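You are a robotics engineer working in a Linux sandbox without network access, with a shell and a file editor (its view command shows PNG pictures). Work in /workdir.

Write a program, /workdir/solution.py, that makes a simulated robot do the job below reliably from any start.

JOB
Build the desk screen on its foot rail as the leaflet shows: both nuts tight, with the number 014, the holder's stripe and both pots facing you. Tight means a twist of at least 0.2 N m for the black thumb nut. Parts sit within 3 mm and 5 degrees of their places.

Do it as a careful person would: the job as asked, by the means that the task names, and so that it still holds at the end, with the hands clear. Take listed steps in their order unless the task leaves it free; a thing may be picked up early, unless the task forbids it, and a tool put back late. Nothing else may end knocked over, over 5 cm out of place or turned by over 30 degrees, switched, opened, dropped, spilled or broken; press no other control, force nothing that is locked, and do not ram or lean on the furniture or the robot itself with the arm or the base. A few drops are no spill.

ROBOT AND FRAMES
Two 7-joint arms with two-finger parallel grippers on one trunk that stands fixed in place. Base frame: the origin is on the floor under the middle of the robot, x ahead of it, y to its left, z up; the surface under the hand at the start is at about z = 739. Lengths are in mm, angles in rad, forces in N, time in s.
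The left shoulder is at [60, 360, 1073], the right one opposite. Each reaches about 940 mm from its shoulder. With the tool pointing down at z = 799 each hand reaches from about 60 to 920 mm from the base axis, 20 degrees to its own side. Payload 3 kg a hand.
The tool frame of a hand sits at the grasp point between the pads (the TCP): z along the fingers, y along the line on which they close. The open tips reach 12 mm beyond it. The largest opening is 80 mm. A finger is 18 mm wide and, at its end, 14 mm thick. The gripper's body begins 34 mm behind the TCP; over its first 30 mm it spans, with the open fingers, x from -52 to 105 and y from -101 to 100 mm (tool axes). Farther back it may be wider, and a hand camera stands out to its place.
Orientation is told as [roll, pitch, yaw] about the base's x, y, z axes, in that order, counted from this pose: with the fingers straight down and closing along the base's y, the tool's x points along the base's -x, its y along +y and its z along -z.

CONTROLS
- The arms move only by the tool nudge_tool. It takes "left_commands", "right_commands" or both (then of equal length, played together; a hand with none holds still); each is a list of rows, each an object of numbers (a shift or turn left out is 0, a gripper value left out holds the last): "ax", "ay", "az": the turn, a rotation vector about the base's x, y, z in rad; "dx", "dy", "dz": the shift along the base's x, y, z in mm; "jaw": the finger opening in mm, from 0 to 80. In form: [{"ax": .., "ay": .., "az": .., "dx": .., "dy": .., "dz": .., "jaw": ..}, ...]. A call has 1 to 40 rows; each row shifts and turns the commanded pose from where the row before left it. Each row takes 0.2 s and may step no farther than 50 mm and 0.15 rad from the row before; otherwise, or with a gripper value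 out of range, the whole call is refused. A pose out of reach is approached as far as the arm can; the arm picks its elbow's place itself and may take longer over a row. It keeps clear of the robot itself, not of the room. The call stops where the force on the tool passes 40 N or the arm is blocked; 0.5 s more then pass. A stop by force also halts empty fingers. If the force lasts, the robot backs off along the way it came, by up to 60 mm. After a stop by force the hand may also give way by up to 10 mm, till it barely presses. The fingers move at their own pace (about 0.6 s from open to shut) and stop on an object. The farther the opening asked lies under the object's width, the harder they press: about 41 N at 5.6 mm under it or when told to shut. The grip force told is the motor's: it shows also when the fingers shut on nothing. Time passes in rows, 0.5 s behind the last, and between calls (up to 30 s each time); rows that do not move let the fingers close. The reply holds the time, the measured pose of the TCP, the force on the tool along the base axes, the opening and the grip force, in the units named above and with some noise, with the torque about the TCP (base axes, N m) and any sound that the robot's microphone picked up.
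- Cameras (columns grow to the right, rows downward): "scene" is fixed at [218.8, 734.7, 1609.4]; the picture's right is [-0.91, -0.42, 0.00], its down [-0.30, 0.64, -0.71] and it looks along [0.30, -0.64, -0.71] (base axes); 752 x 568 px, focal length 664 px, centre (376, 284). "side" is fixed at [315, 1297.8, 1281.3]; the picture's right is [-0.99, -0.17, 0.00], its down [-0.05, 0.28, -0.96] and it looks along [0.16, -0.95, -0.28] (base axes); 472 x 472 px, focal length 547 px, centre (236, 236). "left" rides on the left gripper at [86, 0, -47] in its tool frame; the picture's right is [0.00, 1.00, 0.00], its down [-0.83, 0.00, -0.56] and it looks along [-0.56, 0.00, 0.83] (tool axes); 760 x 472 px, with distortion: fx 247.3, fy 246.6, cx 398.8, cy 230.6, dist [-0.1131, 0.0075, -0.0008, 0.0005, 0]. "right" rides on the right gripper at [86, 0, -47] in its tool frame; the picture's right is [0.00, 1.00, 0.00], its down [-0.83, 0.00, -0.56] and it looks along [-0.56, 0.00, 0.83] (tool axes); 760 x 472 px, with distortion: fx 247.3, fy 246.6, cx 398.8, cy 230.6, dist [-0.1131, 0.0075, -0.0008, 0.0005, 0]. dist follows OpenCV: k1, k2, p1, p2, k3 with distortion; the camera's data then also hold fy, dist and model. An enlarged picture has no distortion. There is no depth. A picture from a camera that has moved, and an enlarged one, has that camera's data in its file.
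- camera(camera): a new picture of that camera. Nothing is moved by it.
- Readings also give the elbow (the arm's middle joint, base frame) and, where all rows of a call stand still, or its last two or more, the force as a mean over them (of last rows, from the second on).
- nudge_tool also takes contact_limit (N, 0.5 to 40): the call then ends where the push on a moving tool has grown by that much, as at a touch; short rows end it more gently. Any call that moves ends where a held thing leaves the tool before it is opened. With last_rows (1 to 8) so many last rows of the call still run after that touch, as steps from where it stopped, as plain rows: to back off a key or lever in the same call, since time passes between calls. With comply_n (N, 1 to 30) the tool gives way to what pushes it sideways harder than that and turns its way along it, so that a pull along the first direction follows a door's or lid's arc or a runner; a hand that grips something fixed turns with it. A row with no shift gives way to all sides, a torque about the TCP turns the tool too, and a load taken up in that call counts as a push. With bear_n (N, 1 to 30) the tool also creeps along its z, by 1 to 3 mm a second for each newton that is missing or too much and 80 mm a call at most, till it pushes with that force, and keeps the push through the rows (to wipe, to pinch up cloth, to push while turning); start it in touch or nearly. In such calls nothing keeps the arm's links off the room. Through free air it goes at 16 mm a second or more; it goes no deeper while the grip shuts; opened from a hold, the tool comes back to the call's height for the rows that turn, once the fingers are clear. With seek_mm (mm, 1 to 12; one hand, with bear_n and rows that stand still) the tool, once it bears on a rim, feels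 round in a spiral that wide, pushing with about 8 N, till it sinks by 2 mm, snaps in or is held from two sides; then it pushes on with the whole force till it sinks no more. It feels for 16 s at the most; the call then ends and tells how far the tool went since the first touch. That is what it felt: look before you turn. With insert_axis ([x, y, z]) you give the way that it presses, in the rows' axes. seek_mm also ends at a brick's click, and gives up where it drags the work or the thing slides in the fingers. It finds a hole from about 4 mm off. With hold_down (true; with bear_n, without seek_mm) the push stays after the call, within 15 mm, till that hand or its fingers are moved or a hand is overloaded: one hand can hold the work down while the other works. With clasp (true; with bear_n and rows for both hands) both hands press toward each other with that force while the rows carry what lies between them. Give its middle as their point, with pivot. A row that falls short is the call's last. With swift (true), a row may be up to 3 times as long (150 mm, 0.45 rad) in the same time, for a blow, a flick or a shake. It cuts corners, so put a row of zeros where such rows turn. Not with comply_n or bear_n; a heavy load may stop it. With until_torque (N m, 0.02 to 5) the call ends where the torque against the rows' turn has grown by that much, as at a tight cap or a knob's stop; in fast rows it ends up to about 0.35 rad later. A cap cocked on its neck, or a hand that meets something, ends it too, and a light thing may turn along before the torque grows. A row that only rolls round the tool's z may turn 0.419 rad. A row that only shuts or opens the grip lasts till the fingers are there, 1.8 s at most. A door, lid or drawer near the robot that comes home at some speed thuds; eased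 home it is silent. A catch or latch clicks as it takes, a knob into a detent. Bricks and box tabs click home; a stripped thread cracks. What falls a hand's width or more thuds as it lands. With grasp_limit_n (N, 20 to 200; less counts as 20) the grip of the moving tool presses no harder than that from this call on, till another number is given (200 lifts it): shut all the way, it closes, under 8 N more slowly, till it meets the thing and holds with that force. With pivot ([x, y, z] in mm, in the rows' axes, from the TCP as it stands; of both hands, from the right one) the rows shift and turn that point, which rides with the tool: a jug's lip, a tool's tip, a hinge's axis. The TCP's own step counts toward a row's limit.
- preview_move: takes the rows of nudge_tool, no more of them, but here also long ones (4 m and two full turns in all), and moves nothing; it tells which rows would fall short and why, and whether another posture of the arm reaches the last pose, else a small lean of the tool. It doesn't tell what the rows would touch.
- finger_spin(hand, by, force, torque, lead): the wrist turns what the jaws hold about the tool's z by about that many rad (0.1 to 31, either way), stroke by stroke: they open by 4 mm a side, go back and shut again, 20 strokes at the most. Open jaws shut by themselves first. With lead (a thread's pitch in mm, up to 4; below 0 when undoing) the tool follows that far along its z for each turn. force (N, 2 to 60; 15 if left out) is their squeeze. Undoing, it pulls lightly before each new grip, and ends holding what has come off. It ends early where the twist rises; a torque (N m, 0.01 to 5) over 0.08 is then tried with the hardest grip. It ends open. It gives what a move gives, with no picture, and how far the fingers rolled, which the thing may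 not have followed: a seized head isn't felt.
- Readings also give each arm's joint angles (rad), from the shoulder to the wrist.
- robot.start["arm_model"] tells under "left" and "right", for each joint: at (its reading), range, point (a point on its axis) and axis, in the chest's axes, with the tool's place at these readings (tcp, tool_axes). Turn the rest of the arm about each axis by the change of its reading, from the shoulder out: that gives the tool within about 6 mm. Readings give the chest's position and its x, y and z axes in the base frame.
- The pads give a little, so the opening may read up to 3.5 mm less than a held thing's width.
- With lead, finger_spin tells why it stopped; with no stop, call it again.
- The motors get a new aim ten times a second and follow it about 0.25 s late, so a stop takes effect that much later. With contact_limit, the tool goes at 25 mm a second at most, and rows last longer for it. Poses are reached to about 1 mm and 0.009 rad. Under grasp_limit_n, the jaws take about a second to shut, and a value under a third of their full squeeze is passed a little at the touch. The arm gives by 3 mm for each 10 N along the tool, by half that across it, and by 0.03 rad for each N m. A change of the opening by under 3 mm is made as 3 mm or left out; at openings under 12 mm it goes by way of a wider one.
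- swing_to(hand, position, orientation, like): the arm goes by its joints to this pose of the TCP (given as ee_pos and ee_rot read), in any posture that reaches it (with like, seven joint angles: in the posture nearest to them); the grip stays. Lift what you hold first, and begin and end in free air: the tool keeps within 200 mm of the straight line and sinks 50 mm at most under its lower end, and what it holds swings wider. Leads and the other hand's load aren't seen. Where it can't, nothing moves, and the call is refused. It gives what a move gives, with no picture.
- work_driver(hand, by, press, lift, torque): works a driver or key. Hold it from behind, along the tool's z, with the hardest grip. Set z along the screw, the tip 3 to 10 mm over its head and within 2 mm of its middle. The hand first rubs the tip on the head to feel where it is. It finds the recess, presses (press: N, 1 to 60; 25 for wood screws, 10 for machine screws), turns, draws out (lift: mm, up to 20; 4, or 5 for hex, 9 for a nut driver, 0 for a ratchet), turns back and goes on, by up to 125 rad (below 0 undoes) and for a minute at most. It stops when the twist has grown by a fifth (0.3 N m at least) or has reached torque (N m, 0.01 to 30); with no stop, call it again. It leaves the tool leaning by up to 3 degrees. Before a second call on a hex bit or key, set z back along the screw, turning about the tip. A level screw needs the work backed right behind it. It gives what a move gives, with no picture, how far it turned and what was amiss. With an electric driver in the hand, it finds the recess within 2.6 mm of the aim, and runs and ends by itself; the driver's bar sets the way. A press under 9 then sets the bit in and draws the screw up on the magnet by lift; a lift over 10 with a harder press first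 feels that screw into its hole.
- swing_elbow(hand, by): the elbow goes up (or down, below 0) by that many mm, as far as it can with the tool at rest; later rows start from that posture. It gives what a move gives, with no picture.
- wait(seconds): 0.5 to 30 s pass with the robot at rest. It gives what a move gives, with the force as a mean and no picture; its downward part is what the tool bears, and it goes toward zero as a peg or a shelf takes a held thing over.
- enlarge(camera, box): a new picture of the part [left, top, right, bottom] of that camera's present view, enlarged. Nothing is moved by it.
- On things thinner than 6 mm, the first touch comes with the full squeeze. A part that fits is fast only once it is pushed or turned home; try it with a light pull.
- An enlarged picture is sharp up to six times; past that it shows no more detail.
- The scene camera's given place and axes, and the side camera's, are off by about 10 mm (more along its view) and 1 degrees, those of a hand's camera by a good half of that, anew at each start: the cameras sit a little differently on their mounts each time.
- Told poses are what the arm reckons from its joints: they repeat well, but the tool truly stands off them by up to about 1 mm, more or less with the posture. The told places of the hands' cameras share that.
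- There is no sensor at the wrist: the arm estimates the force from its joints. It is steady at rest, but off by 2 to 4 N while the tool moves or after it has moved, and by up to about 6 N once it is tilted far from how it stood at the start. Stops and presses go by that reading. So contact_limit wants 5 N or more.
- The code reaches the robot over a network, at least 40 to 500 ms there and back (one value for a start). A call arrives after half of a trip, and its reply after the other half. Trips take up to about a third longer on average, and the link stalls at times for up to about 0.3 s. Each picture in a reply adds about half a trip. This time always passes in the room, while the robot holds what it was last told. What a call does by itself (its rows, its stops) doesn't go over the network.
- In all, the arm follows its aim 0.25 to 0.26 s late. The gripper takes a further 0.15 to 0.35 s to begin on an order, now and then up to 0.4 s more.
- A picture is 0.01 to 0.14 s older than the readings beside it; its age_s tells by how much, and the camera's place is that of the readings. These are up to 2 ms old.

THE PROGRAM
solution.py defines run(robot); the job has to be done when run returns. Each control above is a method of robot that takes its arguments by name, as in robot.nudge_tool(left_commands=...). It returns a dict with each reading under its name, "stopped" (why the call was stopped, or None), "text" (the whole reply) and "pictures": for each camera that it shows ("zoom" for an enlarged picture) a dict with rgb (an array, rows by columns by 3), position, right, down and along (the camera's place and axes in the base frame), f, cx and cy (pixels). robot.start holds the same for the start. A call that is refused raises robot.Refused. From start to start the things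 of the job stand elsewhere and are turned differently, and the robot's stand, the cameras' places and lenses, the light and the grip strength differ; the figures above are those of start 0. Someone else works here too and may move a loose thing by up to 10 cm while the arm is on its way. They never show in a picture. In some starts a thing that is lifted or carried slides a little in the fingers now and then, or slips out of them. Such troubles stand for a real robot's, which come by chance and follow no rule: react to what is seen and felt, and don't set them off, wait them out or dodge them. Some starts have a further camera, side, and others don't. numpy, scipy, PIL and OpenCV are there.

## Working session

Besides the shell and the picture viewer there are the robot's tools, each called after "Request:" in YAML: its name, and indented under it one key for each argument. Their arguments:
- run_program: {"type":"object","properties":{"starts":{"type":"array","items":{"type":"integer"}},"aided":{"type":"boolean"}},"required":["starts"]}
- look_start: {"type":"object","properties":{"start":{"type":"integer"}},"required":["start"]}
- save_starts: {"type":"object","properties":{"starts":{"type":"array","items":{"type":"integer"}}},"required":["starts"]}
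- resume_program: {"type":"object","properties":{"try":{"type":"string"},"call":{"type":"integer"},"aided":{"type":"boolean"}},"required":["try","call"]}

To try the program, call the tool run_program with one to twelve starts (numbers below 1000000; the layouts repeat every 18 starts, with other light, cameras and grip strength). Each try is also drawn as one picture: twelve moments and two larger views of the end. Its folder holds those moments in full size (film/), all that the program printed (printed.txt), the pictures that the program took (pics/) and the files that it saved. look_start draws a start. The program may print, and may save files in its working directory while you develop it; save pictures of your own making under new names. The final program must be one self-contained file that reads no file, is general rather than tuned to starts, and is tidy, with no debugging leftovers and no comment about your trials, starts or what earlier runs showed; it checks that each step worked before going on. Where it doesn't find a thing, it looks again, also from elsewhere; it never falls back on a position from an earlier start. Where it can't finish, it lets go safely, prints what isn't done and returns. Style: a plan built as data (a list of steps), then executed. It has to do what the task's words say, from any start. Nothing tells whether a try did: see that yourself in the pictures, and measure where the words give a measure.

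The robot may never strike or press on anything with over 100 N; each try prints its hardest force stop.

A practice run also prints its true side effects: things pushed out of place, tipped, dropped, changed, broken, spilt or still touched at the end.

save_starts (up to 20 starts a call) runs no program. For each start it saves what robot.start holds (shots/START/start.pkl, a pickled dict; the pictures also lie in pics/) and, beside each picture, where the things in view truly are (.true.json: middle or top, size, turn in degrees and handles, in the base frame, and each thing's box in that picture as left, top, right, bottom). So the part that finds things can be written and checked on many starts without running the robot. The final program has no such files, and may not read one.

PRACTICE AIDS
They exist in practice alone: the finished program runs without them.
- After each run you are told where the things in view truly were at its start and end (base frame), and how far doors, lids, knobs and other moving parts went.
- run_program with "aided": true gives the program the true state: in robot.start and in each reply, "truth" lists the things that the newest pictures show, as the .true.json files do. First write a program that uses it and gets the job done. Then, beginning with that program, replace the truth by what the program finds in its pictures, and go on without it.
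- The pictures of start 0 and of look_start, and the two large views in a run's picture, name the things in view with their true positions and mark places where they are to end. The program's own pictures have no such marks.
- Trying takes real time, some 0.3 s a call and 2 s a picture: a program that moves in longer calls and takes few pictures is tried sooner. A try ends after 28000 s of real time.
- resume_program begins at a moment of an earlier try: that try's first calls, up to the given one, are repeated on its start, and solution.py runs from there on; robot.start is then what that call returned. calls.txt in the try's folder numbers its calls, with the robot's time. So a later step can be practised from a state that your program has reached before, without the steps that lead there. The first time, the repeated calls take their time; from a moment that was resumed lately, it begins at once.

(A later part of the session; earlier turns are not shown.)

```bash
cd /workdir; cat dev/src/60_plan.py; cat dev/src/50_world.py
```

```text
# ---------------------------------------------------------------- planning grips, ways and viewpoints

BACK = 45.0   # how far from a grip the hand begins to go straight in
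HOVER = 25.0  # how far over its seat a part is held to be looked at
LEAN = 0.45   # how far off its rest a part may be let go, where the hand can't tilt any farther
TRUNK = Boxes.spanning([(-150, -250, 0), (140, 250, 1700)])


@dataclass
class Carry:
    """One move of a part by one hand, to its seat or to a spot on the table."""
    part: Part
    hand: Hand
    grip: int
    goal: np.ndarray  # where it is let go
    rest: np.ndarray  # where it then comes to lie
    seats: bool
    cost: float


class Planner:
    def __init__(self, world, hands):
        self.world, self.hands = world, hands
        self.random, self.all_grips, self.failed = np.random.default_rng(0), {}, []

    def grips(self, part):
        if part.kind not in self.all_grips:
            self.all_grips[part.kind] = Grips(part.kind, part.shape, self.world.size)
        return self.all_grips[part.kind]

    def place_of(self, step):
        return self.world.foot.pose @ pose(self.world.size * np.array(step.place))

    def built(self, steps):
        """The boxes of the parts that those steps put in."""
        shapes = {part.kind: part.shape for part in self.world.parts}
        return Boxes.join(shapes[step.kind].boxes.at(self.place_of(step)) for step in steps)

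    def in_place(self, part, step, slack=1.0):
        middle = pose(part.shape.middle)
        return part.kind == step.kind and any(max(np.divide(apart(T @ middle, self.place_of(step) @ middle), (4.2, 0.13))) < slack
                                              for T in like_poses(part.kind, part.pose))

    @contextmanager
    def attempt(self, hand, tool):
        """Remembers the hand's goal if it meets trouble, so that later plans differ."""
        self.failed.append((hand, tool))
        yield
        self.failed.pop()

    def _failures(self, hand, tools, near):
        """How often the hand has met trouble near each of these poses."""
        return sum((np.abs(tools - tool) < (0.3, 0.3, 0.3, near)).all((1, 2)) for culprit, tool in self.failed if culprit is hand)

    def rate(self, part, poses, obstacles, rise=BACK, care=1.0):
        """The cost of taking or leaving the part at each pose with each hand and grip; endless where it can't be done."""
        grips, poses = self.grips(part), np.reshape(poses, (-1, 4, 4))
        tools = poses[:, None] @ grips.tools
        result = np.full((len(poses), len(self.hands), len(grips.tools)), np.inf)
        p, g = np.nonzero((tools[..., 2, 2] < -0.3) & (np.abs(tools[..., 2, 1]) < 0.75))
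        tools, solid = tools[p, g], Boxes.join([obstacles, TRUNK])
        gaps = np.minimum(hands_at(tools, grips.widths[g] + 8, BACK).gaps(solid, 25.0),
                          hands_at(shifted(tools, rise * Z), grips.widths[g]).gaps(solid, 25.0)).reshape(-1, FINGERS + 4)
        fingers, body = gaps[:, :FINGERS].min(1) - 0.7, gaps[:, FINGERS:].min(1)
        lever = np.linalg.norm((tools[:, :3, 3] - transformed(poses[p], part.shape.middle[None])[:, 0])[:, :2], axis=1)
        cost = grips.costs[g] + care * (2 * np.arccos(np.minimum(-tools[:, 2, 2], 1)) ** 2 + lever / 120)
        cost += np.exp(-np.abs(fingers) / 2) + 8 * np.exp(-np.abs(body) / 3.5)
        p, g, tools, cost = (item[(fingers > 0) & (body > 0)] for item in (p, g, tools, cost))
        for k, hand in enumerate(self.hands):
            joints, room = hand.chain.reach(tools)
            able = room > 0.05
            if able.any():
                ends = np.concatenate([tools[able], tools[able] @ pose(-BACK * Z), shifted(tools[able], rise * Z)])
                postures, room = hand.chain.solve(ends, np.tile(joints[able], (3, 1)), 8)
                solid = Boxes.join([obstacles, self.hands[1 - k].parked.grown(45)])
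                links = hand.chain.link_boxes(postures).gaps(solid, 25.0).reshape(3, able.sum(), -1).min((0, 2))
                room = room.reshape(3, -1).min(0)
                strain = 12 * np.maximum(0.4 - room, 0) ** 2 + 2 * np.exp(-np.abs(links) / 8)
                strain += 0.04 * (joints[able, 6] - Chain.EASY[6]) ** 2 + 0.3 * joints[able, 0] ** 2
                strain += 2 * self._failures(hand, tools[able], 15)
                result[p[able], k, g[able]] = np.where((room > 0.05) & (links > 0), cost[able] + strain, np.inf)
        return result.reshape(len(poses), len(self.hands) * len(grips.tools))

    def rate_pick(self, part, without=()):
        """The costs of taking the part from where it is; endless if another loose part lies on it."""
        others = Boxes.join(other.boxes for other in self.world.loose if other not in (part, *without))
        lifted = part.shape.boxes.at([shifted(part.pose, rise * Z) for rise in (0, 10, 25, BACK)])
        gaps = lifted.gaps(others).reshape(4, -1).min(1)
        covered = gaps.min() < min(gaps[0], 0) - 4
        return self.rate(part, part.pose, self.world.obstacles((part, *without))) + (np.inf if covered else 0)

    def rate_seat(self, part, step, without=()):
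        """The costs of seating the part when the step's turn has come; endless if a loose part is in its way."""
        place, rise = self.place_of(step), step.depth * self.world.size + HOVER
        others = Boxes.join(other.boxes for other in self.world.loose if other not in (part, *without))
        blocked = part.shape.boxes.at([shifted(place, up * Z) for up in np.linspace(0, rise, 6)]).gaps(others).min() < 1.5
        obstacles = Boxes.join([self.world.obstacles((part, *without)), self.built(PLAN[:PLAN.index(step)])])
        costs = self.rate(part, like_poses(part.kind, place), obstacles, rise, care=2.0)
        tools = self.grips(part).tools
        unfit = np.abs(tools[:, :2, 2:]).max((1, 2)) > 0.1 if part.kind == "nut" else np.abs(tools[:, 2, 1]) > 0.1
        costs[:, np.tile(unfit, len(self.hands))] = np.inf
        return costs + (np.inf if blocked else 0)

    def spots(self, part, count):
        """Poses for the part on bare stretches of the table, and what speaks against each."""
        world, shape, found = self.world, part.shape, []
        others = Boxes.join([self.built(PLAN), world.leaflets] + [other.boxes for other in world.known if other is not part])
        heights = others.corners()[..., 2] - world.table
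        room = CELL * ndimage.distance_transform_edt(world.bare & ~footprint(others[heights.min(1) < 50]))
        ups = (Z, *RESTS.get(part.kind, FACES)) if part.pose[2, 2] < 0.8 else (Z,)
        for up in ups:
            rest = resting(shape, up, 0, (0, 0), world.table)
            tall, height = footprint(others[heights.max(1) > 42]), 2 * np.abs(up) @ shape.hull.half[0]
            for other in world.loose:
                tall[cells_of(other.middle)] |= other is not part and height > 42
            yaws = self.random.uniform(-np.pi, np.pi, 16000)
            yaws[::2] = rotvec(world.foot.pose[:3, :3])[2] + np.round(yaws[::2] * 4 / np.pi) * np.pi / 4
            poses = np.tile(np.eye(4), (len(yaws), 1, 1))
            poses[:, :3, :3] = Rotation.from_rotvec(np.outer(yaws, Z)).as_matrix()
            poses[:, :2, 3] = places = self.random.uniform((330, -520), (800, 520), (len(yaws), 2))
            corners = apply(rest, shape.hull.corners()[0])
            outline = np.unique(np.linspace(corners[:, None], corners, 9)[..., :2].reshape(-1, 2).round(), axis=0)
            clear = room[cells_of(outline @ poses[:, :2, :2].transpose(0, 2, 1) + places[:, None])].min(1)
            open_air = CELL * ndimage.distance_transform_edt(~tall)[cells_of(places)]
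            against = np.maximum(1 - clear / 40, 0) * 2 + np.maximum(1 - open_air / 140, 0) * 4
            against += np.linalg.norm((places - (520, 0)) / (400, 1000), axis=1)
            against += tippy(shape, rest) * (1 + np.abs(places[:, 1]) / 300)
            rank = np.where(clear > 12, against + self.random.random(len(yaws)), np.inf)
            for _ in range(min(count // len(ups), np.isfinite(rank).sum())):
                k = rank.argmin()
                found.append((poses[k] @ rest, against[k]))
                rank += 1.5 * np.exp(-np.linalg.norm(places - places[k], axis=1) / 60)
                rank[k] = np.inf
        return np.reshape([T for T, _ in found], (-1, 4, 4)), np.array([against for _, against in found])

    def leaning(self, part, rest):
        """The part raised on one of its lower edges, so little that it settles back into that rest."""
        axes = rest[:3, :3].T[np.abs(rest[2, :3]) < 0.05]
        T = twisted(rest, apply(rest, part.shape.middle), self.random.choice(axes) * self.random.choice(SIDES) * LEAN)
        return rest if tippy(part.shape, rest) else shifted(T, (self.world.table - lowest(part.shape, T)) * Z)

    def route(self, part, step, aside=False, lean=False):
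        """The first carry of the best series that brings the part to its seat; with aside, by way of the table."""
        holders = [hand for hand in self.hands if hand.load is part]
        count = len(self.grips(part).tools)
        if holders:
            start = np.full((1, len(self.hands) * count), np.inf)
            start[0, self.hands.index(holders[0]) * count + holders[0].grip] = 0
        else:
            start = self.rate_pick(part)
        if not np.isfinite(start.min()):
            return None
        places, ends = like_poses(part.kind, self.place_of(step)), self.rate_seat(part, step, self.world.loose if aside else ())
        rests, against = np.zeros((0, 4, 4)), np.zeros(0)
        if aside or (start + ends).min() > start.min() + ends.min() + 4 or holders and not np.isfinite(ends.min()):
            rests, against = self.spots(part, (60 if part.kind == "nut" else 150) * (1 + 2 * lean))
        obstacles = Boxes.join([self.world.obstacles([part]), self.built(PLAN[:PLAN.index(step)]).grown(5)])
        goals = np.reshape([self.leaning(part, rest) if lean else rest for rest in rests], (-1, 4, 4))
        taking = np.concatenate([start, self.rate(part, rests, obstacles), ends])
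        leaving = np.concatenate([start, self.rate(part, goals, obstacles), ends]) if lean else taking
        edges = np.array([(row + leaving).min(1) for row in taking]) + np.r_[np.inf, against, np.zeros(len(ends))] + 3
        seats = slice(1 + len(rests), None)
        if aside or holders:
            edges[1:, seats] = np.minimum(edges[1:, seats], 40)
        if aside:
            edges[0, seats] = np.inf
        ahead = np.r_[np.full(1 + len(rests), np.inf), np.zeros(len(ends))]
        for _ in range(3):
            ahead = np.minimum(ahead, (edges + ahead).min(1))
        node = (edges[0] + ahead).argmin()
        if not np.isfinite(edges[0, node] + ahead[node]):
            return None if lean or part.kind in LONG else self.route(part, step, aside, lean=True)
        hand, grip = divmod((taking[0] + leaving[node]).argmin(), count)
        return Carry(part, self.hands[hand], grip, [*goals, *places][node - 1], [*rests, *places][node - 1],
                     node > len(rests), edges[0, node] + ahead[node])

    def blocker(self, part, step):
        """The loose part that keeps this one from being taken or from being seated, if there is one."""
        others = [other for other in self.world.loose if other is not part]
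        for costs, place in ((lambda gone: self.rate_pick(part, gone), part.pose),
                             (lambda gone: self.rate_seat(part, step, gone), self.place_of(step))):
            if not np.isfinite(costs(()).min()):
                others.sort(key=lambda other: other.boxes.gaps(part.shape.hull.at(place), 300.0).min())
                for count, other in enumerate(others):
                    if np.isfinite(costs(others[:count + 1]).min()):
                        return other

    def _slides(self, part, obstacles):
        """Free shifts of the part over the table to where it can be gripped even if it turns a little, the best first."""
        shifts = np.array([length * turn(k * np.pi / 12 * Z) @ X for k in range(24) for length in (30, 60, 100)])
        poses = [shifted(part.pose, share * shift) for shift in shifts for share in np.linspace(0, 1.1, 12)]
        gaps = part.shape.boxes.at(poses).gaps(obstacles[1:]).reshape(len(shifts), 12, -1).min(2)
        free = (gaps.min(1) > np.minimum(gaps[:, 0] - 0.5, 4)) & (gaps[:, -1] > 4)
        shifts = shifts[free & ndimage.binary_dilation(self.world.bare, iterations=3)[cells_of(part.middle + shifts)]]
        if not len(shifts):
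            return []
        poses = [shifted(twisted(part.pose, part.middle, yaw * Z), shift) for shift in shifts for yaw in (-0.3, 0, 0.3)]
        costs = np.minimum(np.sort(self.rate(part, poses, obstacles))[:, :8], 12).reshape(len(shifts), -1).mean(1)
        return shifts[np.argsort(costs + np.linalg.norm(shifts, axis=1) / 150)]

    def drag(self, part):
        """A hand, its pose with the shut fingertips on top of the part, and a shift that draws the part into the open."""
        obstacles = self.world.obstacles([part])
        top = part.middle + Z * np.min(part.shape.boxes.half[0] / (np.abs(part.pose[2, :3]) + 1e-9))
        turns = [pointing(k * np.pi / 8, pitch) for k in range(16) for pitch in np.linspace(-0.48, 0.96, 10)]
        tools = np.array([pose(top - R @ (-9 * np.sign(R[2, 0].round(2)), 0, 12), R) for R in turns])
        for shift in self._slides(part, obstacles)[:20]:
            path = np.concatenate([shifted(tools, share * shift + rise * Z) for share in (0, 0.3, 0.7, 1) for rise in (0, BACK)])
            gaps = hands_at(path, 2).gaps(Boxes.join([obstacles, TRUNK]), 8.0).reshape(8, len(tools), -1).min((0, 2))
            costs = []
            for hand in self.hands:
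                joints, room = hand.chain.solve(path, np.tile(hand.chain.reach(tools)[0], (8, 1)), 10)
                links = hand.chain.link_boxes(joints).gaps(obstacles, 10.0).reshape(8, len(tools), -1).min((0, 2))
                room = room.reshape(8, -1).min(0)
                cost = 4 * tools[:, 2, 2] - gaps / 4 - 4 * np.minimum(room, 0.4) + 2 * self._failures(hand, tools, 15)
                costs.append(np.where((gaps > 1.5) & (links > 5) & (room > 0.05), cost, np.inf))
            if np.isfinite(np.min(costs)):
                hand, tool = divmod(np.argmin(costs), len(tools))
                return self.hands[hand], tools[tool], shift
        return None, None, None

    def shut_in(self, part, step):
        """Whether the step will make the part so hard to take that it is better put elsewhere first."""
        bare = self.world.obstacles(self.world.loose)
        now, then = (self.rate(part, part.pose, Boxes.join([bare, self.built(steps).grown(2)])) for steps in ([], [step]))
        if not then.min() > now.min() + 1:
            return False
        ends = self.rate_seat(part, LAST_STEP[part.kind], self.world.loose)
        return (then + ends).min() > now.min() + ends.min() + 3

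    def _clearance(self, hand, tools, joints, obstacles, opening=None):
        boxes = [hands_at(tools, opening or hand.width)]
        if hand.load:
            boxes.append(hand.load.shape.boxes.at(tools @ inverse(hand.grasp)))
        gaps = [some.gaps(Boxes.join([obstacles, TRUNK]), 32.0) for some in boxes]
        gaps.append(hand.chain.link_boxes(joints).gaps(obstacles, 32.0))
        return np.min([gap.reshape(len(tools), -1).min(1) for gap in gaps], axis=0)

    def _around(self, hand):
        """What a hand has to keep clear of on its way."""
        world = self.world.obstacles([hand.load])
        return Boxes.join([world, world[0].grown(28)] + [other.boxes.grown(25) for other in self.hands if other is not hand])

    def _exits(self, hand, T, joints, obstacles, margin, opening=None):
        """Places in free air that the tool reaches from T in a straight line: (effort, pose, posture)."""
        inward, exits = unit((hand.chain.shoulder - T[:3, 3]) * (1, 1, 0)), []
        lengths = np.arange(0, 421, 20)
        for way in np.unique(unit([Z, 2 * Z + inward, -T[:3, 2], Z + 2 * inward]).round(1), axis=0):
            tools = np.array([shifted(T, length * way) for length in lengths])
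            postures, room = hand.chain.solve(tools, np.tile(joints, (len(tools), 1)), 10)
            gaps = self._clearance(hand, tools, postures, obstacles, opening)
            free = np.logical_and.accumulate((lengths == 0) | (room >= 0.02) & (gaps > min(gaps[0] - 1, 6)))
            exits += [(lengths[k] * (1.5 - way[2] / 2), tools[k], postures[k]) for k in np.nonzero(free & (gaps > margin))[0][::3]]
        return exits

    def way(self, hand, goal, opening=None):
        """A way to the goal through free air: the tool's poses and the postures at its stages, or None."""
        (posture,), (room,) = hand.chain.reach(goal[None])
        obstacles, limits = self._around(hand), hand.chain.limits
        for margin in (30, 18, 8) if room >= 0 else ():
            pairs = itertools.product(self._exits(hand, hand.aim, hand.joints, obstacles, margin),
                                      self._exits(hand, goal, posture, obstacles, margin, opening))
            pairs = sorted(pairs, key=lambda pair: pair[0][0] + pair[1][0] + apart(pair[0][1], pair[1][1])[0])
            plain = itertools.product((np.zeros(7), -0.5 * np.eye(7)[1]), pairs[:30] + pairs[30::4])
            detours = self.random.normal(size=(150, 7)) * np.outer(np.linspace(0.2, 0.7, 150), (1, 1, 0.5, 1, 0.5, 0.7, 0))
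            for detour, ((_, first, a), (_, last, b)) in (*plain, *zip(detours, itertools.cycle(pairs[::3]))):
                count = 2 + int((np.abs(b - a) + 2 * np.abs(detour)) @ (30, 30, 30, 25, 15, 15, 10))
                postures = np.linspace(a, b, count) + np.outer(np.sin(np.linspace(0, np.pi, count)), detour)
                tools = hand.chain.forward(postures)[0]
                if ((postures >= limits[:, 0]) & (postures <= limits[:, 1])).all() and all(
                        self._clearance(hand, tools[::n], postures[::n], obstacles, opening).min() > margin - 4 for n in (7, 1)):
                    tools[0], tools[-1] = first, last
                    stages = np.unique(np.linspace(0, count - 1, 2 + count // 45 + 3 * detour.any()).astype(int))
                    return tools[stages], postures[stages]

    def viewpoints(self, hand, subject, earlier):
        """Tool poses from which the hand's camera adds the most to the earlier views of the subject, the best first."""
        tools = []
        for yaw, dip, distance in itertools.product(np.arange(-7, 9) * np.pi / 8, np.linspace(0.15, 1.2, 5), (190, 270, 370, 500)):
            R, sight = pointing(yaw, min(0, dip - 0.75)), distance * turn(yaw * Z) @ turn(dip * Y) @ X
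            tools.append(pose(subject.points.mean(0) - sight - R @ hand.mount[:3, 3], R))
        tools = np.array(tools)
        joints, room = hand.chain.reach(tools)
        free = (room > 0.15) & (self._clearance(hand, tools, joints, self._around(hand), OPEN) > 24)
        if not free.any():
            return []
        tools, joints = tools[free], joints[free]
        score = subject.worth(tools @ hand.mount, [view.camera for view in earlier]) + self.random.uniform(0, 0.1, len(tools))
        score -= 0.12 * np.abs(joints - hand.joints).max(1) + self._failures(hand, tools, 60)
        return tools[np.argsort(-score)[:np.isfinite(score).sum()]]
# ---------------------------------------------------------------- what is where

KIT = ("top rail", "pocket rail", "nut", "nut", "cup", "caddy", "panel", "panel", "post", "post", "holder",
       "tile 4", "tile 0", "tile 1")  # in the order in which they are looked for


class World:
    """The table, the foot rail and the parts, as last seen. A part that isn't found has no pose."""

    def __init__(self):
        self.table, self.size, self.foot = 739.0, 1.0, None
        self.parts, self.leaflets, self.bare, self.greys = [], Boxes(), None, None

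    @property
    def known(self):
        return [part for part in self.parts if part.pose is not None]

    @property
    def loose(self):
        return [part for part in self.known if part.kind in KIT and not part.fixed]

    def obstacles(self, without=()):
        top = Boxes.spanning([(*AREA[0] - (0, 300), self.table - 80), (*AREA[1] + 300, self.table)])
        return Boxes.join([top, self.leaflets.grown((25, 3, 15))] + [p.boxes for p in self.known if p not in without])

    def screens(self, part):
        """What may hide the part."""
        return Boxes.join(other.opaque for other in self.known if other is not part)

    def take_stock(self, views):
        """Searches a survey's views for all that isn't built in yet."""
        survey = Survey(views, self.table)
        finder, first = Finder(survey), self.foot is None
        if first and not self._find_foot_rail(finder):
            return
        survey.cover(self.leaflets)
        earlier = [(part.kind, part.pose) for part in self.known if not part.fixed]
        for part in self.known:
            if part.fixed:
                survey.cover(part.boxes, part.shape.faces[:, 6])
            else:
                part.pose = None
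        for part in self.parts:
            if part.pose is None:
                fit = finder.find(part, self.known, [T for kind, T in earlier if kind == part.kind])
                part.merit = fit.merit
                if fit.merit > (0.1 if part.kind in TILES else 0.28 if part.kind in STANDS else 0.24 if part.kind in LONG else 0.16):
                    part.pose = fit.pose
                    survey.cover(part.boxes, part.shape.faces[:, 6])
                if first and part.kind in ("pocket rail", "holder"):
                    self._adjust(survey)
        self.greys = survey.greys
        self.bare = survey.bare_table(Boxes.join(part.boxes for part in self.loose if part.kind != "panel"))

    def _find_foot_rail(self, finder):
        T, self.size, merit = finder.find_foot_rail()
        if merit > 0.25:
            self.parts = [Part(kind, shape_of(kind, self.size)) for kind in ("foot rail", *KIT, *STANDS)]
            self.foot = self.parts[0]
            self.foot.pose, self.foot.fixed, self.table = T, True, T[2, 3]
            self._adjust(finder.survey)
            self.leaflets = finder.find_leaflets()
        return self.foot is not None

    def _adjust(self, survey):
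        flat = [part for part in self.known if part.kind in ("foot rail", "top rail", "pocket rail", "nut", "post")
                and on_table(part.shape, part.pose, self.table, 0.5) is not None]
        self.size = adjust(survey.views, flat, self.size)
        self.table = survey.table = self.foot.pose[2, 3]
        for part in self.parts:
            part.shape = shape_of(part.kind, self.size)
```

```bash
cd /workdir; cat dev/hooks.py | cut -c1-220
```

```text
# dev hooks: logging and overlays
import time, pickle, os, traceback
np.set_printoptions(precision=1,suppress=True,linewidth=220)
_log=open('log.txt','w'); _state=dict(n=0,t=0.0,calls=0,t0=time.time(),views=[],b=None)
_print=print
def log(*a): _print('[%4.0f c%d]'%(_state['t'],_state['calls']),*a,file=_log,flush=True)
def print(*a): log('PRINT',*a); _print(*a)
def _delta(A,B):
    D=inverse(A)@B; return np.r_[D[:3,3],rotvec(D[:3,:3])*1000]
_NAMES={'post':'grooved post','panel':'cloth panel','nut':'black thumb nut','holder':'blue number holder','tile 0':'figure zero tile','tile 1':'figure one tile','tile 4':'figure four tile','cup':'green pen cup','caddy':'
def _err(p,T=None):
    T=p.pose if T is None else T; tr=[t for v in _state['views'][-3:] for t in getattr(v,'truth',None) or [] if t['name']==_NAMES.get(p.kind,p.kind) and 'centre' in t]
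    if T is None or not tr: return ''
    c=apply(T,p.shape.hull.middle[0]); t=min(tr[::-1],key=lambda t:np.linalg.norm(c-t['centre'])//60)
    tilt=np.degrees(np.arccos(np.clip(T[2,2],-1,1))); yaw=np.degrees(np.arctan2(T[1,0],T[0,0])); per=180 if p.kind in ('post','panel','top rail') else 360
    dy=0 if p.kind=='nut' or abs(T[2,0])>.9 else (yaw-t['yaw']+per/2)%per-per/2; e=np.r_[c-t['centre'],dy,tilt-t['tilt']]
    return ('err' if np.abs(e).max()<2.6 else 'ERR')+'(%.1f %.1f %.1f|%.0f %.0f)'%tuple(e)
def _overlay(views,items,tag):
    ims=[]
    for v in views:
        im=np.clip(v.rgb[...,::-1]*1.4,0,255).astype(np.uint8).copy()
        for k,(shape,T) in enumerate(items):
            if T is None: continue
            q,_,seen=shape.outline(apply(inverse(T),v.eye),shape.edges); Q=apply(T,q[seen]); Q=Q[~v.screens.hide(v.eye,Q)]
            px,d=v.project(Q)
            for u,w in px[v.shows(px,d)]: cv2.circle(im,(int(u*16),int(w*16)),8,[(255,255,0),(255,0,255),(0,0,255)][k%3],-1,cv2.LINE_AA,4)
        ims.append(cv2.resize(im,(760,472)))
    if not ims: return ''
    ims+=[0*ims[0]]*(-len(ims)%min(3,len(ims)))
    name='o%03d_%s.jpg'%(_state['n'],tag.replace(' ','')); _state['n']+=1
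    cv2.imwrite(name,np.vstack([np.hstack(ims[i:i+3]) for i in range(0,len(ims),3)])); 
    b=_state['b']
    pickle.dump(dict(views=[dict(rgb=cv2.imencode('.jpg',v.rgb,[1,95,cv2.IMWRITE_JPEG_SAMPLING_FACTOR,cv2.IMWRITE_JPEG_SAMPLING_FACTOR_444])[1],f=v.f,centre=v.centre,camera=getattr(v,'camera0',v.camera),tool=v.tool,hand=
    return name[:4]
def _world(b):
    w=b.world
    return dict(size=w.size,table=w.table,greys=w.greys,leaf=(w.leaflets.middle,w.leaflets.axes,w.leaflets.half),parts=[(p.kind,p.pose,p.merit,p.fixed) for p in w.parts],
      hands=[(h.mount,h.pose,w.parts.index(h.load) if h.load else None,h.grip,h.grasp,h.jaw,h.joints,h.width) for h in b.hands])
def _wrap(cls,name):
    def deco(f):
        old=getattr(cls,name); setattr(cls,name,lambda *a,**k:f(old,*a,**k))
    return deco
class _Robot:
    def __init__(s,r): s.r=r; s.start=r.start; s.Refused=r.Refused
    def __getattr__(s,k):
        def call(**a):
            _state['calls']+=1
            try: out=getattr(s.r,k)(**a)
            except s.Refused as e: log('REFUSED',k,str(e)[:200]); raise
            if out.get('truth'): _state['truth']=out['truth']
            t=_state['t']; _state['t']=out.get('t',t)
            if k=='swing_to':
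                e=np.abs(np.array(out[a['hand']+'_joint angles'])-a['like']).max()
                if e>0.12 or VERB: log('   swing',a['hand'],'dt %.1f err %.2f'%(_state['t']-t,e))
            extra=[l for l in out['text'].split('\n') if l and not l.startswith(('left_','right_','chest','t:','stopped','hardest','stops so','left joints','right joints','truth'))] if k not in('enlarge','camera','wait')
            if out.get('stopped') or extra:
                h='left' if 'left_commands' in a or a.get('hand')=='left' else 'right'
                log('   stop',k,h,str(out.get('stopped'))[:90],'F',np.array(out[h+'_ft_force']),'M',np.array(out[h+'_torque'])*1000,'w',out[h+'_gripper_width'],' '.join(extra)[:200])
            return out
        return call
VERB=False
_search_pose=search_pose
def search_pose(shape,T,views,*a,**k):
    f=_search_pose(shape,T,views,*a,**k); _state['fit']=f; _state['fitviews']=views
    log('   search merit %.2f n %d'%(f.merit,f.samples),_delta(T@pose(shape.middle),f.pose@pose(shape.middle)),*[_err(p,f.pose) for p in _state['b'].world.parts if p.shape is shape][:1]); return f
@_wrap(Hand,'snap')
def _(old,s,box):
    v=old(s,box); v.camera0=v.camera; v.truth=_state.pop('truth',None); _state['views'].append(v); return v
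@_wrap(Builder,'survey')
def _(old,s):
    _state['b']=s; _state['before']=_world(s); old(s); w=s.world
    n=_overlay([v for v in _state['views'] if v.f<460][-14:],[(p.shape,p.pose) for p in w.known],'survey'); _state['views']=[]
    log('survey',n,'size %.3f table %.1f'%(w.size,w.table),[h.calibrated for h in s.hands],' '.join('%s%s%.0f%s'%(p.kind[:2]+p.kind[-1],'!' if p.pose is None else ':',100*p.merit,'' if p.pose is None else p.middle[:2].ro
@_wrap(Finder,'study')
def _(old,s,part,first,others):
    f=old(s,part,first,others); _state['studies'].append((f,part,first,s.survey)); return f
@_wrap(Builder,'inspect')
def _(old,s,*a):
    _state['before']=_world(s); _state['views']=[]; _state['studies']=[]; _state['shifts']=[]
    try: return old(s,*a)
    finally:
        for _,g in itertools.groupby(_state['studies'],key=lambda x:id(x[3])):
            g=list(g); f,part,first,sv=max(g,key=lambda x:x[0].evidence); T=f.pose
            log('  confirm' if len(a)>1 else '  study',part.kind,'merit %.2f'%f.merit,*(['ev',*['%.0f'%x[0].evidence for x in g]] if len(g)>1 else []),_delta(first@pose(part.shape.middle),T@pose(part.shape.middle)),'low 
@_wrap(View,'shift')
def _(old,s,step):
    _state['shifts'].append(step); return old(s,step)
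@_wrap(Builder,'sight')
def _(old,s,hand,step=None):
    _state['before']=_world(s); _state['shifts']=[]; part=hand.load; r=-1
    try: r=old(s,hand,step); return r
    finally: log('  sight off %.1f'%r,_err(part),'shifts',*_state['shifts'],_overlay(_state['fitviews'],[(part.shape,_state['fit'].pose)]+[(p.shape,p.pose) for p in s.world.known if step and p.fixed and p.kind==step.seat
@_wrap(Builder,'hangs_back')
def _(old,s,hand,step,before):
    _state['before']=_world(s); r=old(s,hand,step,before); log('  hangs_back %.1f'%r,_overlay([before]+_state['fitviews'],[(hand.load.shape,_state['fit'].pose)],'hang '+hand.load.kind)); return r
@_wrap(Builder,'nut_height')
def _(old,s,hand,nut,*a):
    _state['before']=_world(s); r=-99
    try: r=old(s,hand,nut,*a); return r
    finally: log('  nut height %.1f'%r,_overlay(_state['fitviews'],[(nut.shape,_state['fit'].pose)],'height nut'))
@_wrap(Builder,'twist')
def _(old,s,hand):
    old(s,hand); log('  twist',hand.torque*1000)
@_wrap(Builder,'pick')
def _(old,s,c):
    _state['before']=_world(s); _state['fit']=None
    try: old(s,c)
    finally: log('  picked w %.1f'%c.hand.width,'F',c.hand.force,_overlay(_state['fitviews'],[(c.part.shape,_state['fit'].pose)],'pre '+c.part.kind) if _state['fit'] else '')
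@_wrap(Builder,'bring')
def _(old,s,hand,goal,**k):
    part=hand.load; r=old(s,hand,goal,**k); log('   bring',r,_delta(goal,part.pose),'F',hand.force,'M',(hand.torque*1000).round()); return r
@_wrap(Builder,'slide_in')
def _(old,s,hand,step,goal):
    part=hand.load; r=old(s,hand,step,goal); log('  slide_in',r,_delta(goal,part.pose)); return r
@_wrap(Builder,'screw')
def _(old,s,hand,step,goal):
    part=hand.load
    try: return old(s,hand,step,goal)
    finally: log('  screwed: tcp over goal %.1f'%(hand.pose[2,3]-goal[2,3]),'M',hand.torque*1000)
@_wrap(Builder,'carry_out')
def _(old,s,c,step):
    g=s.planner.grips(c.part); a,b=c.part.pose@g.tools[c.grip],c.goal@g.tools[c.grip]
    tilt=lambda T:np.degrees(np.arccos(np.clip(-T[2,2],-1,1)))
    log('CARRY %s: %s from %s %s w%.1f tilt %.0f>%.0f at %s cost %.1f %s'%(step.name,c.part.kind,c.part.middle.round(),c.hand.name,g.widths[c.grip],tilt(a),tilt(b),g.tools[c.grip][:3,3].round(),c.cost,'SEAT' if c.seats e
    return old(s,c,step)
@_wrap(Builder,'next_move')
def _(old,s,step,tidy):
    pickle.dump((_world(s),s.world.bare if s.world.bare is None else np.packbits(s.world.bare)),open('state%d.pkl'%_state['calls'],'wb')); log('MOVE',step.name,'real %.0f cpu %.0f'%(time.time()-_state['t0'],time.process_
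@_wrap(Builder,'drag')
def _(old,s,part):
    a=part.middle; log('DRAG',part.kind,a.round()); old(s,part); log('  dragged by',(part.middle-a).round())
DROP={}; _rng=np.random.default_rng()
@_wrap(Builder,'pick')
def _(old,s,c):
    old(s,c); h=c.hand
    if _rng.random()<DROP.pop(c.part.kind,0):
        for _ in range(50):
            T=shifted(twisted(h.aim,h.aim[:3,3],_rng.normal(size=3)*(.15,.15,.4)),np.r_[_rng.normal(size=2)*45,_rng.uniform(20,130)])
            path=np.array([between(shifted(h.aim,20*Z),T,k) for k in (.3,.6,1)]); q,room=h.chain.solve(path,np.tile(h.joints,(3,1)),10)
            if room.min()>.1 and s.planner._clearance(h,path,q,s.planner._around(h),OPEN).min()>12:
                log('TESTDROP',c.part.kind,T[:3,3].round()); h.move(shifted(h.aim,20*Z),T); h.set_jaw(80); h.set_jaw(0); s.check_hold(h); break
_run=run
STOP_AFTER=None; RESUME=None
def run(robot):
    robot=_Robot(robot)
    if STOP_AFTER: 
        old=Builder.perform; Builder.perform=lambda s,step: PLAN.index(step)<STOP_AFTER and old(s,step)
    if RESUME:
        name,call=RESUME; now=robot.start; robot.start=pickle.load(open(f'/workdir/runs/{name}/first.pkl','rb')); _state['calls']=call
        d,bare=pickle.load(open(f'/workdir/runs/{name}/state{call}.pkl','rb')); survey=Builder.survey
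        def restore(s):
            Builder.survey=survey; _state['b']=s; w=s.world; s.surveys=1
            w.size,w.table,w.greys,w.leaflets=d['size'],d['table'],d['greys'],Boxes(*d['leaf']); w.bare=np.unpackbits(bare)[:CELLS.prod()].reshape(CELLS)>0
            w.parts=[Part(k,shape_of(k,w.size),T,m,f) for k,T,m,f in d['parts']]; w.foot=w.parts[0]
            for h,(mount,_,load,grip,grasp,jaw,_,_) in zip(s.hands,d['hands']):
                h.read(now); h.aim,h.mount,h.calibrated,h.grip,h.grasp,h.jaw=h.pose,mount,True,grip,grasp,jaw; h.load=None if load is None else w.parts[load]
        Builder.survey=restore
    pickle.dump({k:({c:{**p,'rgb':np.zeros(p['rgb'].shape[:2]+(0,),np.uint8)} for c,p in v.items()} if k=='pictures' else v) for k,v in robot.start.items()},open('first.pkl','wb'))
    try: _run(robot)
    except Exception: log(traceback.format_exc()); _print('CRASH',traceback.format_exc()[-400:])
    log('END real %.0f cpu %.0f'%(time.time()-_state['t0'],time.process_time()))
    if _state['b']: pickle.dump(_world(_state['b']),open('final.pkl','wb'))
```

```bash
cd /workdir; dev/lg 029_start36 "CARRY" 30; echo ------; dev/lg 029_start40 "CARRY.*tile 4" 60
```

```text
[68 c35] CARRY left post: post from [614. -479. 856.] right w25.4 tilt 23>22 at [-1. 0. 232.] cost 4.4 SEAT
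[84 c45] picked w 25.3 F [1.9 -1.7 -1.7] o002
[98 c55] sight off 1.2 err(-0.7 0.5 -1.1|1 0) shifts [1.1 -0.6 -0.5] [-0. 0. 0.] o003
[100 c56] PRINT left post: the left hand finds no way to stand clear
[100 c56] CARRY left post: post from [611. 97. 941.] right w25.4 tilt 23>22 at [-1. 0. 232.] cost 5.9 SEAT
[100 c56] PRINT left post: the left hand finds no way to stand clear
[100 c56] CARRY left post: post from [611. 97. 941.] right w25.4 tilt 23>22 at [-1. 0. 232.] cost 7.9 SEAT
[100 c56] PRINT left post: the left hand finds no way to stand clear
[100 c56] CARRY left post: post from [611. 97. 941.] right w25.4 tilt 23>23 at [-1. 0. 232.] cost 9.3 to [736. -111.] up [0. 0. 1.]
[100 c56] PRINT left post: the left hand finds no way to stand clear
[100 c56] CARRY left post: post from [611. 97. 941.] right w25.4 tilt 23>23 at [-1. 0. 232.] cost 9.2 to [717. -97.] up [0. 0. 1.]
[100 c56] PRINT left post: the left hand finds no way to stand clear
[100 c56] CARRY left post: post from [611. 97. 941.] right w25.4 tilt 23>23 at [-1. 0. 232.] cost 9.2 to [798. -130.] up [0. 0. 1.]
[100 c56] PRINT left post: the left hand finds no way to stand clear
[100 c56] CARRY left post: post from [611. 97. 941.] right w25.4 tilt 23>23 at [-1. 0. 232.] cost 9.3 to [794. -125.] up [0. 0. 1.]
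[100 c56] PRINT left post: the left hand finds no way to stand clear
[100 c56] CARRY left post: post from [611. 97. 941.] right w25.4 tilt 23>23 at [-1. 0. 232.] cost 9.3 to [721. -104.] up [0. 0. 1.]
[100 c56] PRINT left post: the left hand finds no way to stand clear
[100 c56] CARRY left post: post from [611. 97. 941.] right w25.4 tilt 23>23 at [-1. 0. 232.] cost 9.8 to [798. -120.] up [0. 0. 1.]
[100 c56] PRINT left post: the left hand finds no way to stand clear
[100 c56] CARRY right post: post from [611. 97. 941.] right w25.4 tilt 23>23 at [-1. 0. 232.] cost 9.2 to [767. -119.] up [0. 0. 1.]
[119 c57] right  19 touch F [1.2 -0.5 3.1] M [-110. -30. 80.] w 25.3 
[140 c70] PRINT Not done: left post, right post, lower panel, pocket rail, upper panel, top rail, left nut, right nut, holder, tile 0, tile 1, tile 4, caddy, cup
[140 c70] END real 192 cpu 51
------
[1780 c774] CARRY tile 4: tile 4 from [373. 147. 776.] right w6.0 tilt 0>0 at [0. 0. 43.] cost 3.6 SEAT
[1812 c788] picked w 6.0 F [0.3 0.1 -1.6] o063
[1812 c788] TESTDROP tile 4 [323. 214. 880.]
[1816 c790] right None F [0.7 0. -0.6] M [-40. -20. 90.] w 80.0 heard: thud, thud
[1818 c791] PRINT tile 4: the tile 4 has slipped out of the fingers
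[1864 c821] survey o064 size 0.999 table 746.3 [True, True] cup:53[314 -467] cay:46[782 -408] ti4!0 pod:45[591 -439] tid:60[357 83] hot:40[326 -149]
[1903 c843] survey o065 size 0.999 table 746.3 [True, True] cup:58[314 -468] cay:42[782 -408] ti4!0 pod:47[591 -439] tid:58[357 83] hot:38[326 -150]
[1941 c865] survey o066 size 0.999 table 746.3 [True, True] cup:54[314 -467] cay:45[782 -408] ti4!0 pod:48[591 -439] tid:58[357 83] hot:40[326 -149]
[1966 c876] confirm tile 4 merit 0.62 [-46.7 -9.4 0.6 -26.7 181.9 -3127.8] low 255.3 ERR(276.3 75.6 1019.1|-143 -83) o067
[1981 c884] study tile 4 merit 0.66 [2.8 -3.8 -0.1 312.6 17.8 -17. ] low 256.1 ERR(280.4 78.0 1019.5|-143 -79) o068
[1981 c884] DRAG tile 4 [586. -66. 1029.]
[1981 c884] PRINT tile 4: there is no way to move the tile 4
[2025 c909] survey o069 size 0.999 table 746.3 [True, True] cup:54[314 -467] cay:44[782 -408] ti4!0 pod:43[591 -439] tid:65[357 84] hot:38[326 -149]
[2063 c931] survey o070 size 0.999 table 746.3 [True, True] cup:58[313 -468] cay:46[782 -408] ti4!0 pod:47[591 -439] tid:59[357 83] hot:38[325 -159]
[2100 c953] survey o071 size 0.999 table 746.3 [True, True] cup:56[314 -468] cay:46[783 -408] ti4!0 pod:46[591 -439] tid:64[357 83] hot:38[325 -159]
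[2124 c964] confirm tile 4 merit 0.62 [-47.2 -9.6 1.2 -14.6 202.5 -3093.1] low 256.1 ERR(276.2 76.0 1019.7|-141 -82) o072
[2140 c972] study tile 4 merit 0.49 [2.7 -8. -1.6 10.1 -200.7 3080.4] low 255.8 ERR(284.5 78.0 1019.2|36 -90) o073
[2140 c972] CARRY tile 4: tile 4 from [591. -66. 1028.] right w6.0 tilt 0>0 at [0. 0. 43.] cost 3.8 SEAT
[2158 c982] right None F [-0.5 0.3 -2.3] M [-90. -100. 50.] w 6.0 heard: thud, thud
[2158 c982] picked w 6.0 F [-0.5 0.3 -2.3] o074
[2173 c994] sight off 13.2 ERR(279.1 16.8 1057.9|37 -88) shifts [0. 0. 0.] [-0. -0. -0.] [0.9 0.6 1.6] o075
[2192 c1005] sight off 1.6 ERR(279.5 27.6 1055.7|37 -88) shifts [0. -0. 0.] [-0. -0. -0.] [1.6 1. 1.9] o076
[2211 c1015] hangs_back -1.2 o077
[2214 c1016] slide_in True [-0.4 0.2 -2.9 7. 1.7 5.3]
[2232 c1028] confirm tile 4 merit 0.48 [-14.5 2.7 -3.5 -2. -15.2 -3064.5] low 251.6 ERR(284.4 42.1 1015.0|-139 -89) o078
[2249 c1036] study tile 4 merit 0.39 [-6.6 0.6 2.3 -8.2 -25.1 -2423. ] low 253.8 ERR(283.5 35.6 1017.3|83 -89) o079
[2249 c1036] CARRY tile 4: tile 4 from [590. -108. 1026.] right w6.0 tilt 1>0 at [0. 0. 43.] cost 3.5 SEAT
[2258 c1041] picked w 29.6 F [0.3 0.6 -0.4] o080
[2258 c1041] PRINT tile 4: the tile 4 isn't under the hand
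[2298 c1068] survey o081 size 0.999 table 746.3 [True, True] cup:54[314 -467] cay:39[782 -408] ti4:33[497 -38] pod:44[591 -439] tid:65[358 83] hot:38[325 -158]
[2320 c1078] study tile 4 merit 0.47 [-0.6 0. 0.1 -0. 1.2 0. ] low 0.0 ERR(190.7 106.6 740.3|70 -0) o082
[2320 c1078] CARRY tile 4: tile 4 from [497. -37. 749.] left w39.6 tilt 22>68 at [0. 13. 41.] cost 20.5 to [445. 186.] up [0. 0. 1.]
[2357 c1093] left  6 touch c F [2.3 0.5 -0.1] M [90. 270. -50.] w 63.7 
[2360 c1095] picked w 35.2 F [2.4 0.6 0. ] o083
[2360 c1095] PRINT tile 4: the fingers have missed the tile 4
[2407 c1126] survey o084 size 0.999 table 746.3 [True, True] cup:59[314 -467] cay:46[783 -408] ti4:29[502 -47] pod:47[591 -439] tid:59[357 83] hot:39[326 -150]
[2430 c1136] study tile 4 merit 0.51 [0.7 -0. 0.3 0. -3.7 -0. ] low -0.0 ERR(195.7 97.8 740.3|-109 0) o085
[2430 c1136] CARRY tile 4: tile 4 from [502. -46. 749.] left w39.6 tilt 22>23 at [0. 13. 11.] cost 31.5 to [689. 356.] up [0. 1. 0.]
[2464 c1151] left  6 touch c F [1.2 0.3 -0.4] M [-160. -40. -20.] w 64.0 
[2467 c1153] picked w 35.4 F [1.2 0.6 -0.2] o086
[2467 c1153] PRINT tile 4: the fingers have missed the tile 4
[2513 c1183] survey o087 size 0.999 table 746.3 [True, True] cup:58[314 -467] cay:43[783 -408] ti4:32[504 -49] pod:44[591 -439] tid:63[357 83] hot:39[326 -150]
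[2536 c1193] study tile 4 merit 0.48 [-0.8 0. -0.1 -0. -1.1 -0. ] low 0.0 ERR(197.4 95.7 740.3|70 -0) o088
[2536 c1193] CARRY tile 4: tile 4 from [503. -48. 749.] right w39.6 tilt 22>68 at [0. 13. 41.] cost 20.3 to [404. -47.] up [0. 0. 1.]
[2556 c1202] right  6 touch F [-1.1 1. -1.2] M [40. -300. 110.] w 64.0 
[2559 c1204] picked w 35.3 F [-1.1 1.1 -1.2] o089
[2559 c1204] PRINT tile 4: the fingers have missed the tile 4
[2570 c1209] PRINT tile 4: the right arm stopped: stopped (right hand): the force on the tool passed its limit at 48 N (the readings are from after the stop); the command
[2616 c1238] survey o090 size 0.999 table 746.3 [True, True] cup:57[314 -467] cay:44[782 -408] ti4:34[505 -51] pod:46[591 -439] tid:61[357 83] hot:39[326 -149]
[2638 c1247] study tile 4 merit 0.50 [-1.3 0. -0.1 -0. -2.3 -0. ] low 0.0 ERR(198.9 94.7 740.3|70 -0) o091
[2638 c1247] CARRY tile 4: tile 4 from [505. -49. 749.] left w39.6 tilt 22>68 at [0. 13. 41.] cost 23.7 to [437. 392.] up [0. 0. 1.]
[2674 c1262] left  6 touch c F [3. 0. -1.3] M [240. 90. 90.] w 64.0 
[2678 c1264] picked w 35.0 F [4.2 0.9 -0.8] o092
[2678 c1264] PRINT tile 4: the fingers have missed the tile 4
[2726 c1295] survey o093 size 0.999 table 746.3 [True, True] cup:52[313 -468] cay:49[783 -408] ti4:32[506 -52] pod:46[591 -439] tid:58[357 83] hot:40[326 -149]
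[2749 c1304] study tile 4 merit 0.48 [0.7 0. -0.1 -0. 3.1 0. ] low 0.0 ERR(199.9 92.5 740.3|-110 -0) o094
[2749 c1304] CARRY tile 4: tile 4 from [506. -51. 749.] right w39.6 tilt 23>23 at [0. 13. 11.] cost 31.9 to [468. 130.] up [0. 1. 0.]
[2774 c1313] right  6 touch F [0.9 0.7 0.1] M [-50. -70. 60.] w 64.0 
[2777 c1315] picked w 35.2 F [0.7 0.4 -0.2] o095
[2777 c1315] PRINT tile 4: the fingers have missed the tile 4
```

```bash
cd /workdir; cat dev/src/40_arm.py | sed -n 95,241p
```

```text
class Hand:
    """One arm with its gripper and its camera."""

    def __init__(self, robot, name):
        self.robot, self.name = robot, name
        self.side = 1 if name == "left" else -1
        self.load = self.grip = self.grasp = None  # the part it holds, the grip's number, the tool's pose in the part's frame
        self.read(robot.start)
        self.aim, self.jaw = self.pose, OPEN
        self.chain = Chain(robot.start["arm_model"][name], robot.start["chest position"], self.pose)
        self.lens = robot.start["pictures"][name]
        self.told_mount = self.mount = inverse(self.pose) @ self.told_camera(self.lens)
        self.calibrated = False
        self.parking = pose((330, 660 * self.side, 1180), pointing(0.6 * self.side))
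        self.parked = self.chain.link_boxes(self.chain.reach(self.parking[None])[0])

    @property
    def gripper(self):
        return hand_boxes(self.width).at(self.pose)

    @property
    def boxes(self):
        return Boxes.join([self.gripper, self.chain.link_boxes(self.joints[None])])

    def read(self, reply):
        def reading(key):
            return np.array(reply[f"{self.name}_{key}"], float)
        self.pose = pose(reading("ee_pos"), Rotation.from_euler("xyz", reading("ee_rot")).as_matrix() @ DOWN)
        self.joints, self.width = reading("joint angles"), float(reading("gripper_width"))
        self.force, self.torque = reading("ft_force"), reading("torque")
        self.stopped, self.text = reply["stopped"], reply["text"]
        if self.load:
            self.load.pose = self.pose @ inverse(self.grasp)

    def rows(self, poses):
        rows = []
        for a, b in zip([self.aim, *poses], poses):
            step = np.r_[b[:3, 3] - a[:3, 3], rotvec(b[:3, :3] @ a[:3, :3].T)]
            rows.append(dict(zip(("dx", "dy", "dz", "ax", "ay", "az"), step.tolist())))
        return rows

    def play(self, poses, jaw=None, **options):
        """Plays one row for each pose. False if it was stopped."""
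        for first in range(0, len(poses), 40):
            rows = self.rows(poses[first:first + 40])
            if jaw is not None:
                rows[0]["jaw"] = self.jaw = float(np.clip(jaw, 0, OPEN))
            self.read(self.robot.nudge_tool(**{f"{self.name}_commands": rows}, **options))
            if not self.arrived(poses[first:first + 40][-1]):
                return False
        return True

    def arrived(self, goal):
        """Whether the last rows got to their goal. Notes the pose that the next ones start from."""
        distance, angle = apart(self.pose, goal)
        if not self.stopped and (distance > 12 or angle > 0.08):
            self.stopped = "fell short"
        self.aim = self.pose if self.stopped else goal
        return not self.stopped

    def move(self, *path, stride=48.0, swing=0.145, **options):
        return self.play(steps_along(self.aim, path, stride, swing), **options)

    def set_jaw(self, opening, **options):
        return self.play([self.aim], jaw=opening, **options)

    def use(self, control, **arguments):
        """Calls one of the controls that move the arm by themselves."""
        self.read(getattr(self.robot, control)(hand=self.name, **arguments))
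        self.aim = self.pose

    def steady_torque(self):
        """The mean torque at rest."""
        return np.mean([self.robot.wait(seconds=1.0)[f"{self.name}_torque"] for _ in range(6)], axis=0)

    def swing(self, goal, joints):
        """Goes by the joints to the goal, in that posture."""
        try:
            self.use("swing_to", position=goal[:3, 3].tolist(), like=joints.tolist(),
                     orientation=Rotation.from_matrix(goal[:3, :3] @ DOWN).as_euler("xyz").tolist())
        except self.robot.Refused:
            self.move(goal)

    @staticmethod
    def told_camera(picture):
        left, _, right = np.linalg.svd(np.column_stack([picture[key] for key in ("right", "down", "along")]))
        return pose(picture["position"], left @ right)

    def pixels(self, points, tool):
        """Where points show in the camera's whole picture when the tool is there."""
        local = apply(inverse(tool @ self.mount), points)
        flat = local[:, :2] / np.maximum(local[:, 2:], 0.3 * np.linalg.norm(local, axis=1, keepdims=True))
        r2 = (flat ** 2).sum(1, keepdims=True)
        k1, k2 = self.lens["dist"][:2]
        return flat * (1 + k1 * r2 + k2 * r2 ** 2) * self.lens["f"] + (self.lens["cx"], self.lens["cy"])

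    def snap(self, box):
        picture = self.robot.enlarge(camera=self.name, box=[int(v) for v in box])["pictures"]["zoom"]
        self.pose = self.told_camera(picture) @ inverse(self.told_mount)
        own = hand_boxes(self.width)[:8].grown(1.0).at(self.pose)
        return View(picture, self.pose @ self.mount, self.pose, own, int(self.name == "right"))

    def look(self, points, border=20.0):
        """An enlarged view that takes in the points and a border (mm) round them."""
        points = np.concatenate([points + k * border * way for way in (X, Y, Z) for k in SIDES])
        size = np.array(self.lens["rgb"].shape[1::-1])
        pixels = np.clip(self.pixels(points, self.pose), 0, size)
        extent = size * np.clip((np.ptp(pixels, axis=0) / size).max(), 1 / 6, 0.7)
        corner = np.clip((pixels.min(0) + pixels.max(0) - extent) / 2, 0, size - extent)
        return self.snap(np.r_[corner, corner + extent])

    def calibrate(self):
        """Finds how the camera truly sits on the hand, from the open fingers in its view."""
        if self.calibrated:
            return
        fingers = finger_lines(OPEN)
        ends = apply(self.pose, fingers.edges[:, :3])
        views = [self.look(half, 14) for half in np.split(ends, 2)]
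        for view in views:
            view.screens, tool = Boxes(), view.tool
        shifts = np.array(list(itertools.product(np.arange(-14, 15, 3.5), np.arange(-14, 15, 3.5), np.arange(-30, 31, 5))))
        shifts = shifts[np.argsort(np.linalg.norm(shifts * (1, 1, 0.5), axis=1))] @ views[0].camera[:3, :3].T
        best = Fit(tool)
        for batch in np.array_split(shifts, 12):
            fits = [fit_pose(fingers, tool, views, 2.5, (12, 12, 12, 0.001, 0.001, 0.001), start=shifted(tool, shift))
                    for shift in batch]
            fits = [fit_pose(fingers, tool, views, 1.5, (12, 12, 12, 0.02, 0.01, 0.02), start=fit.pose)
                    for fit in sorted(fits, key=lambda fit: -fit.support)[:4]]
            best = max(best, *fits, key=lambda fit: fit.support)
            if best.support > 0.8:
                break
        if best.support > 0.65:
            self.mount, self.calibrated = inverse(best.pose) @ tool @ self.mount, True


def move_together(goals):
    """Moves both hands straight to their goals at once."""
    count = max(len(steps_along(hand.aim, [goal], 48, 0.145)) for hand, goal in goals.items())
    commands = {f"{hand.name}_commands":
                hand.rows([between(hand.aim, goal, min(1, (k + 1) / count)) for k in range(count + 1)])
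                for hand, goal in goals.items()}
    reply = next(iter(goals)).robot.nudge_tool(**commands)
    for hand, goal in goals.items():
        hand.read(reply)
        hand.arrived(goal)
```

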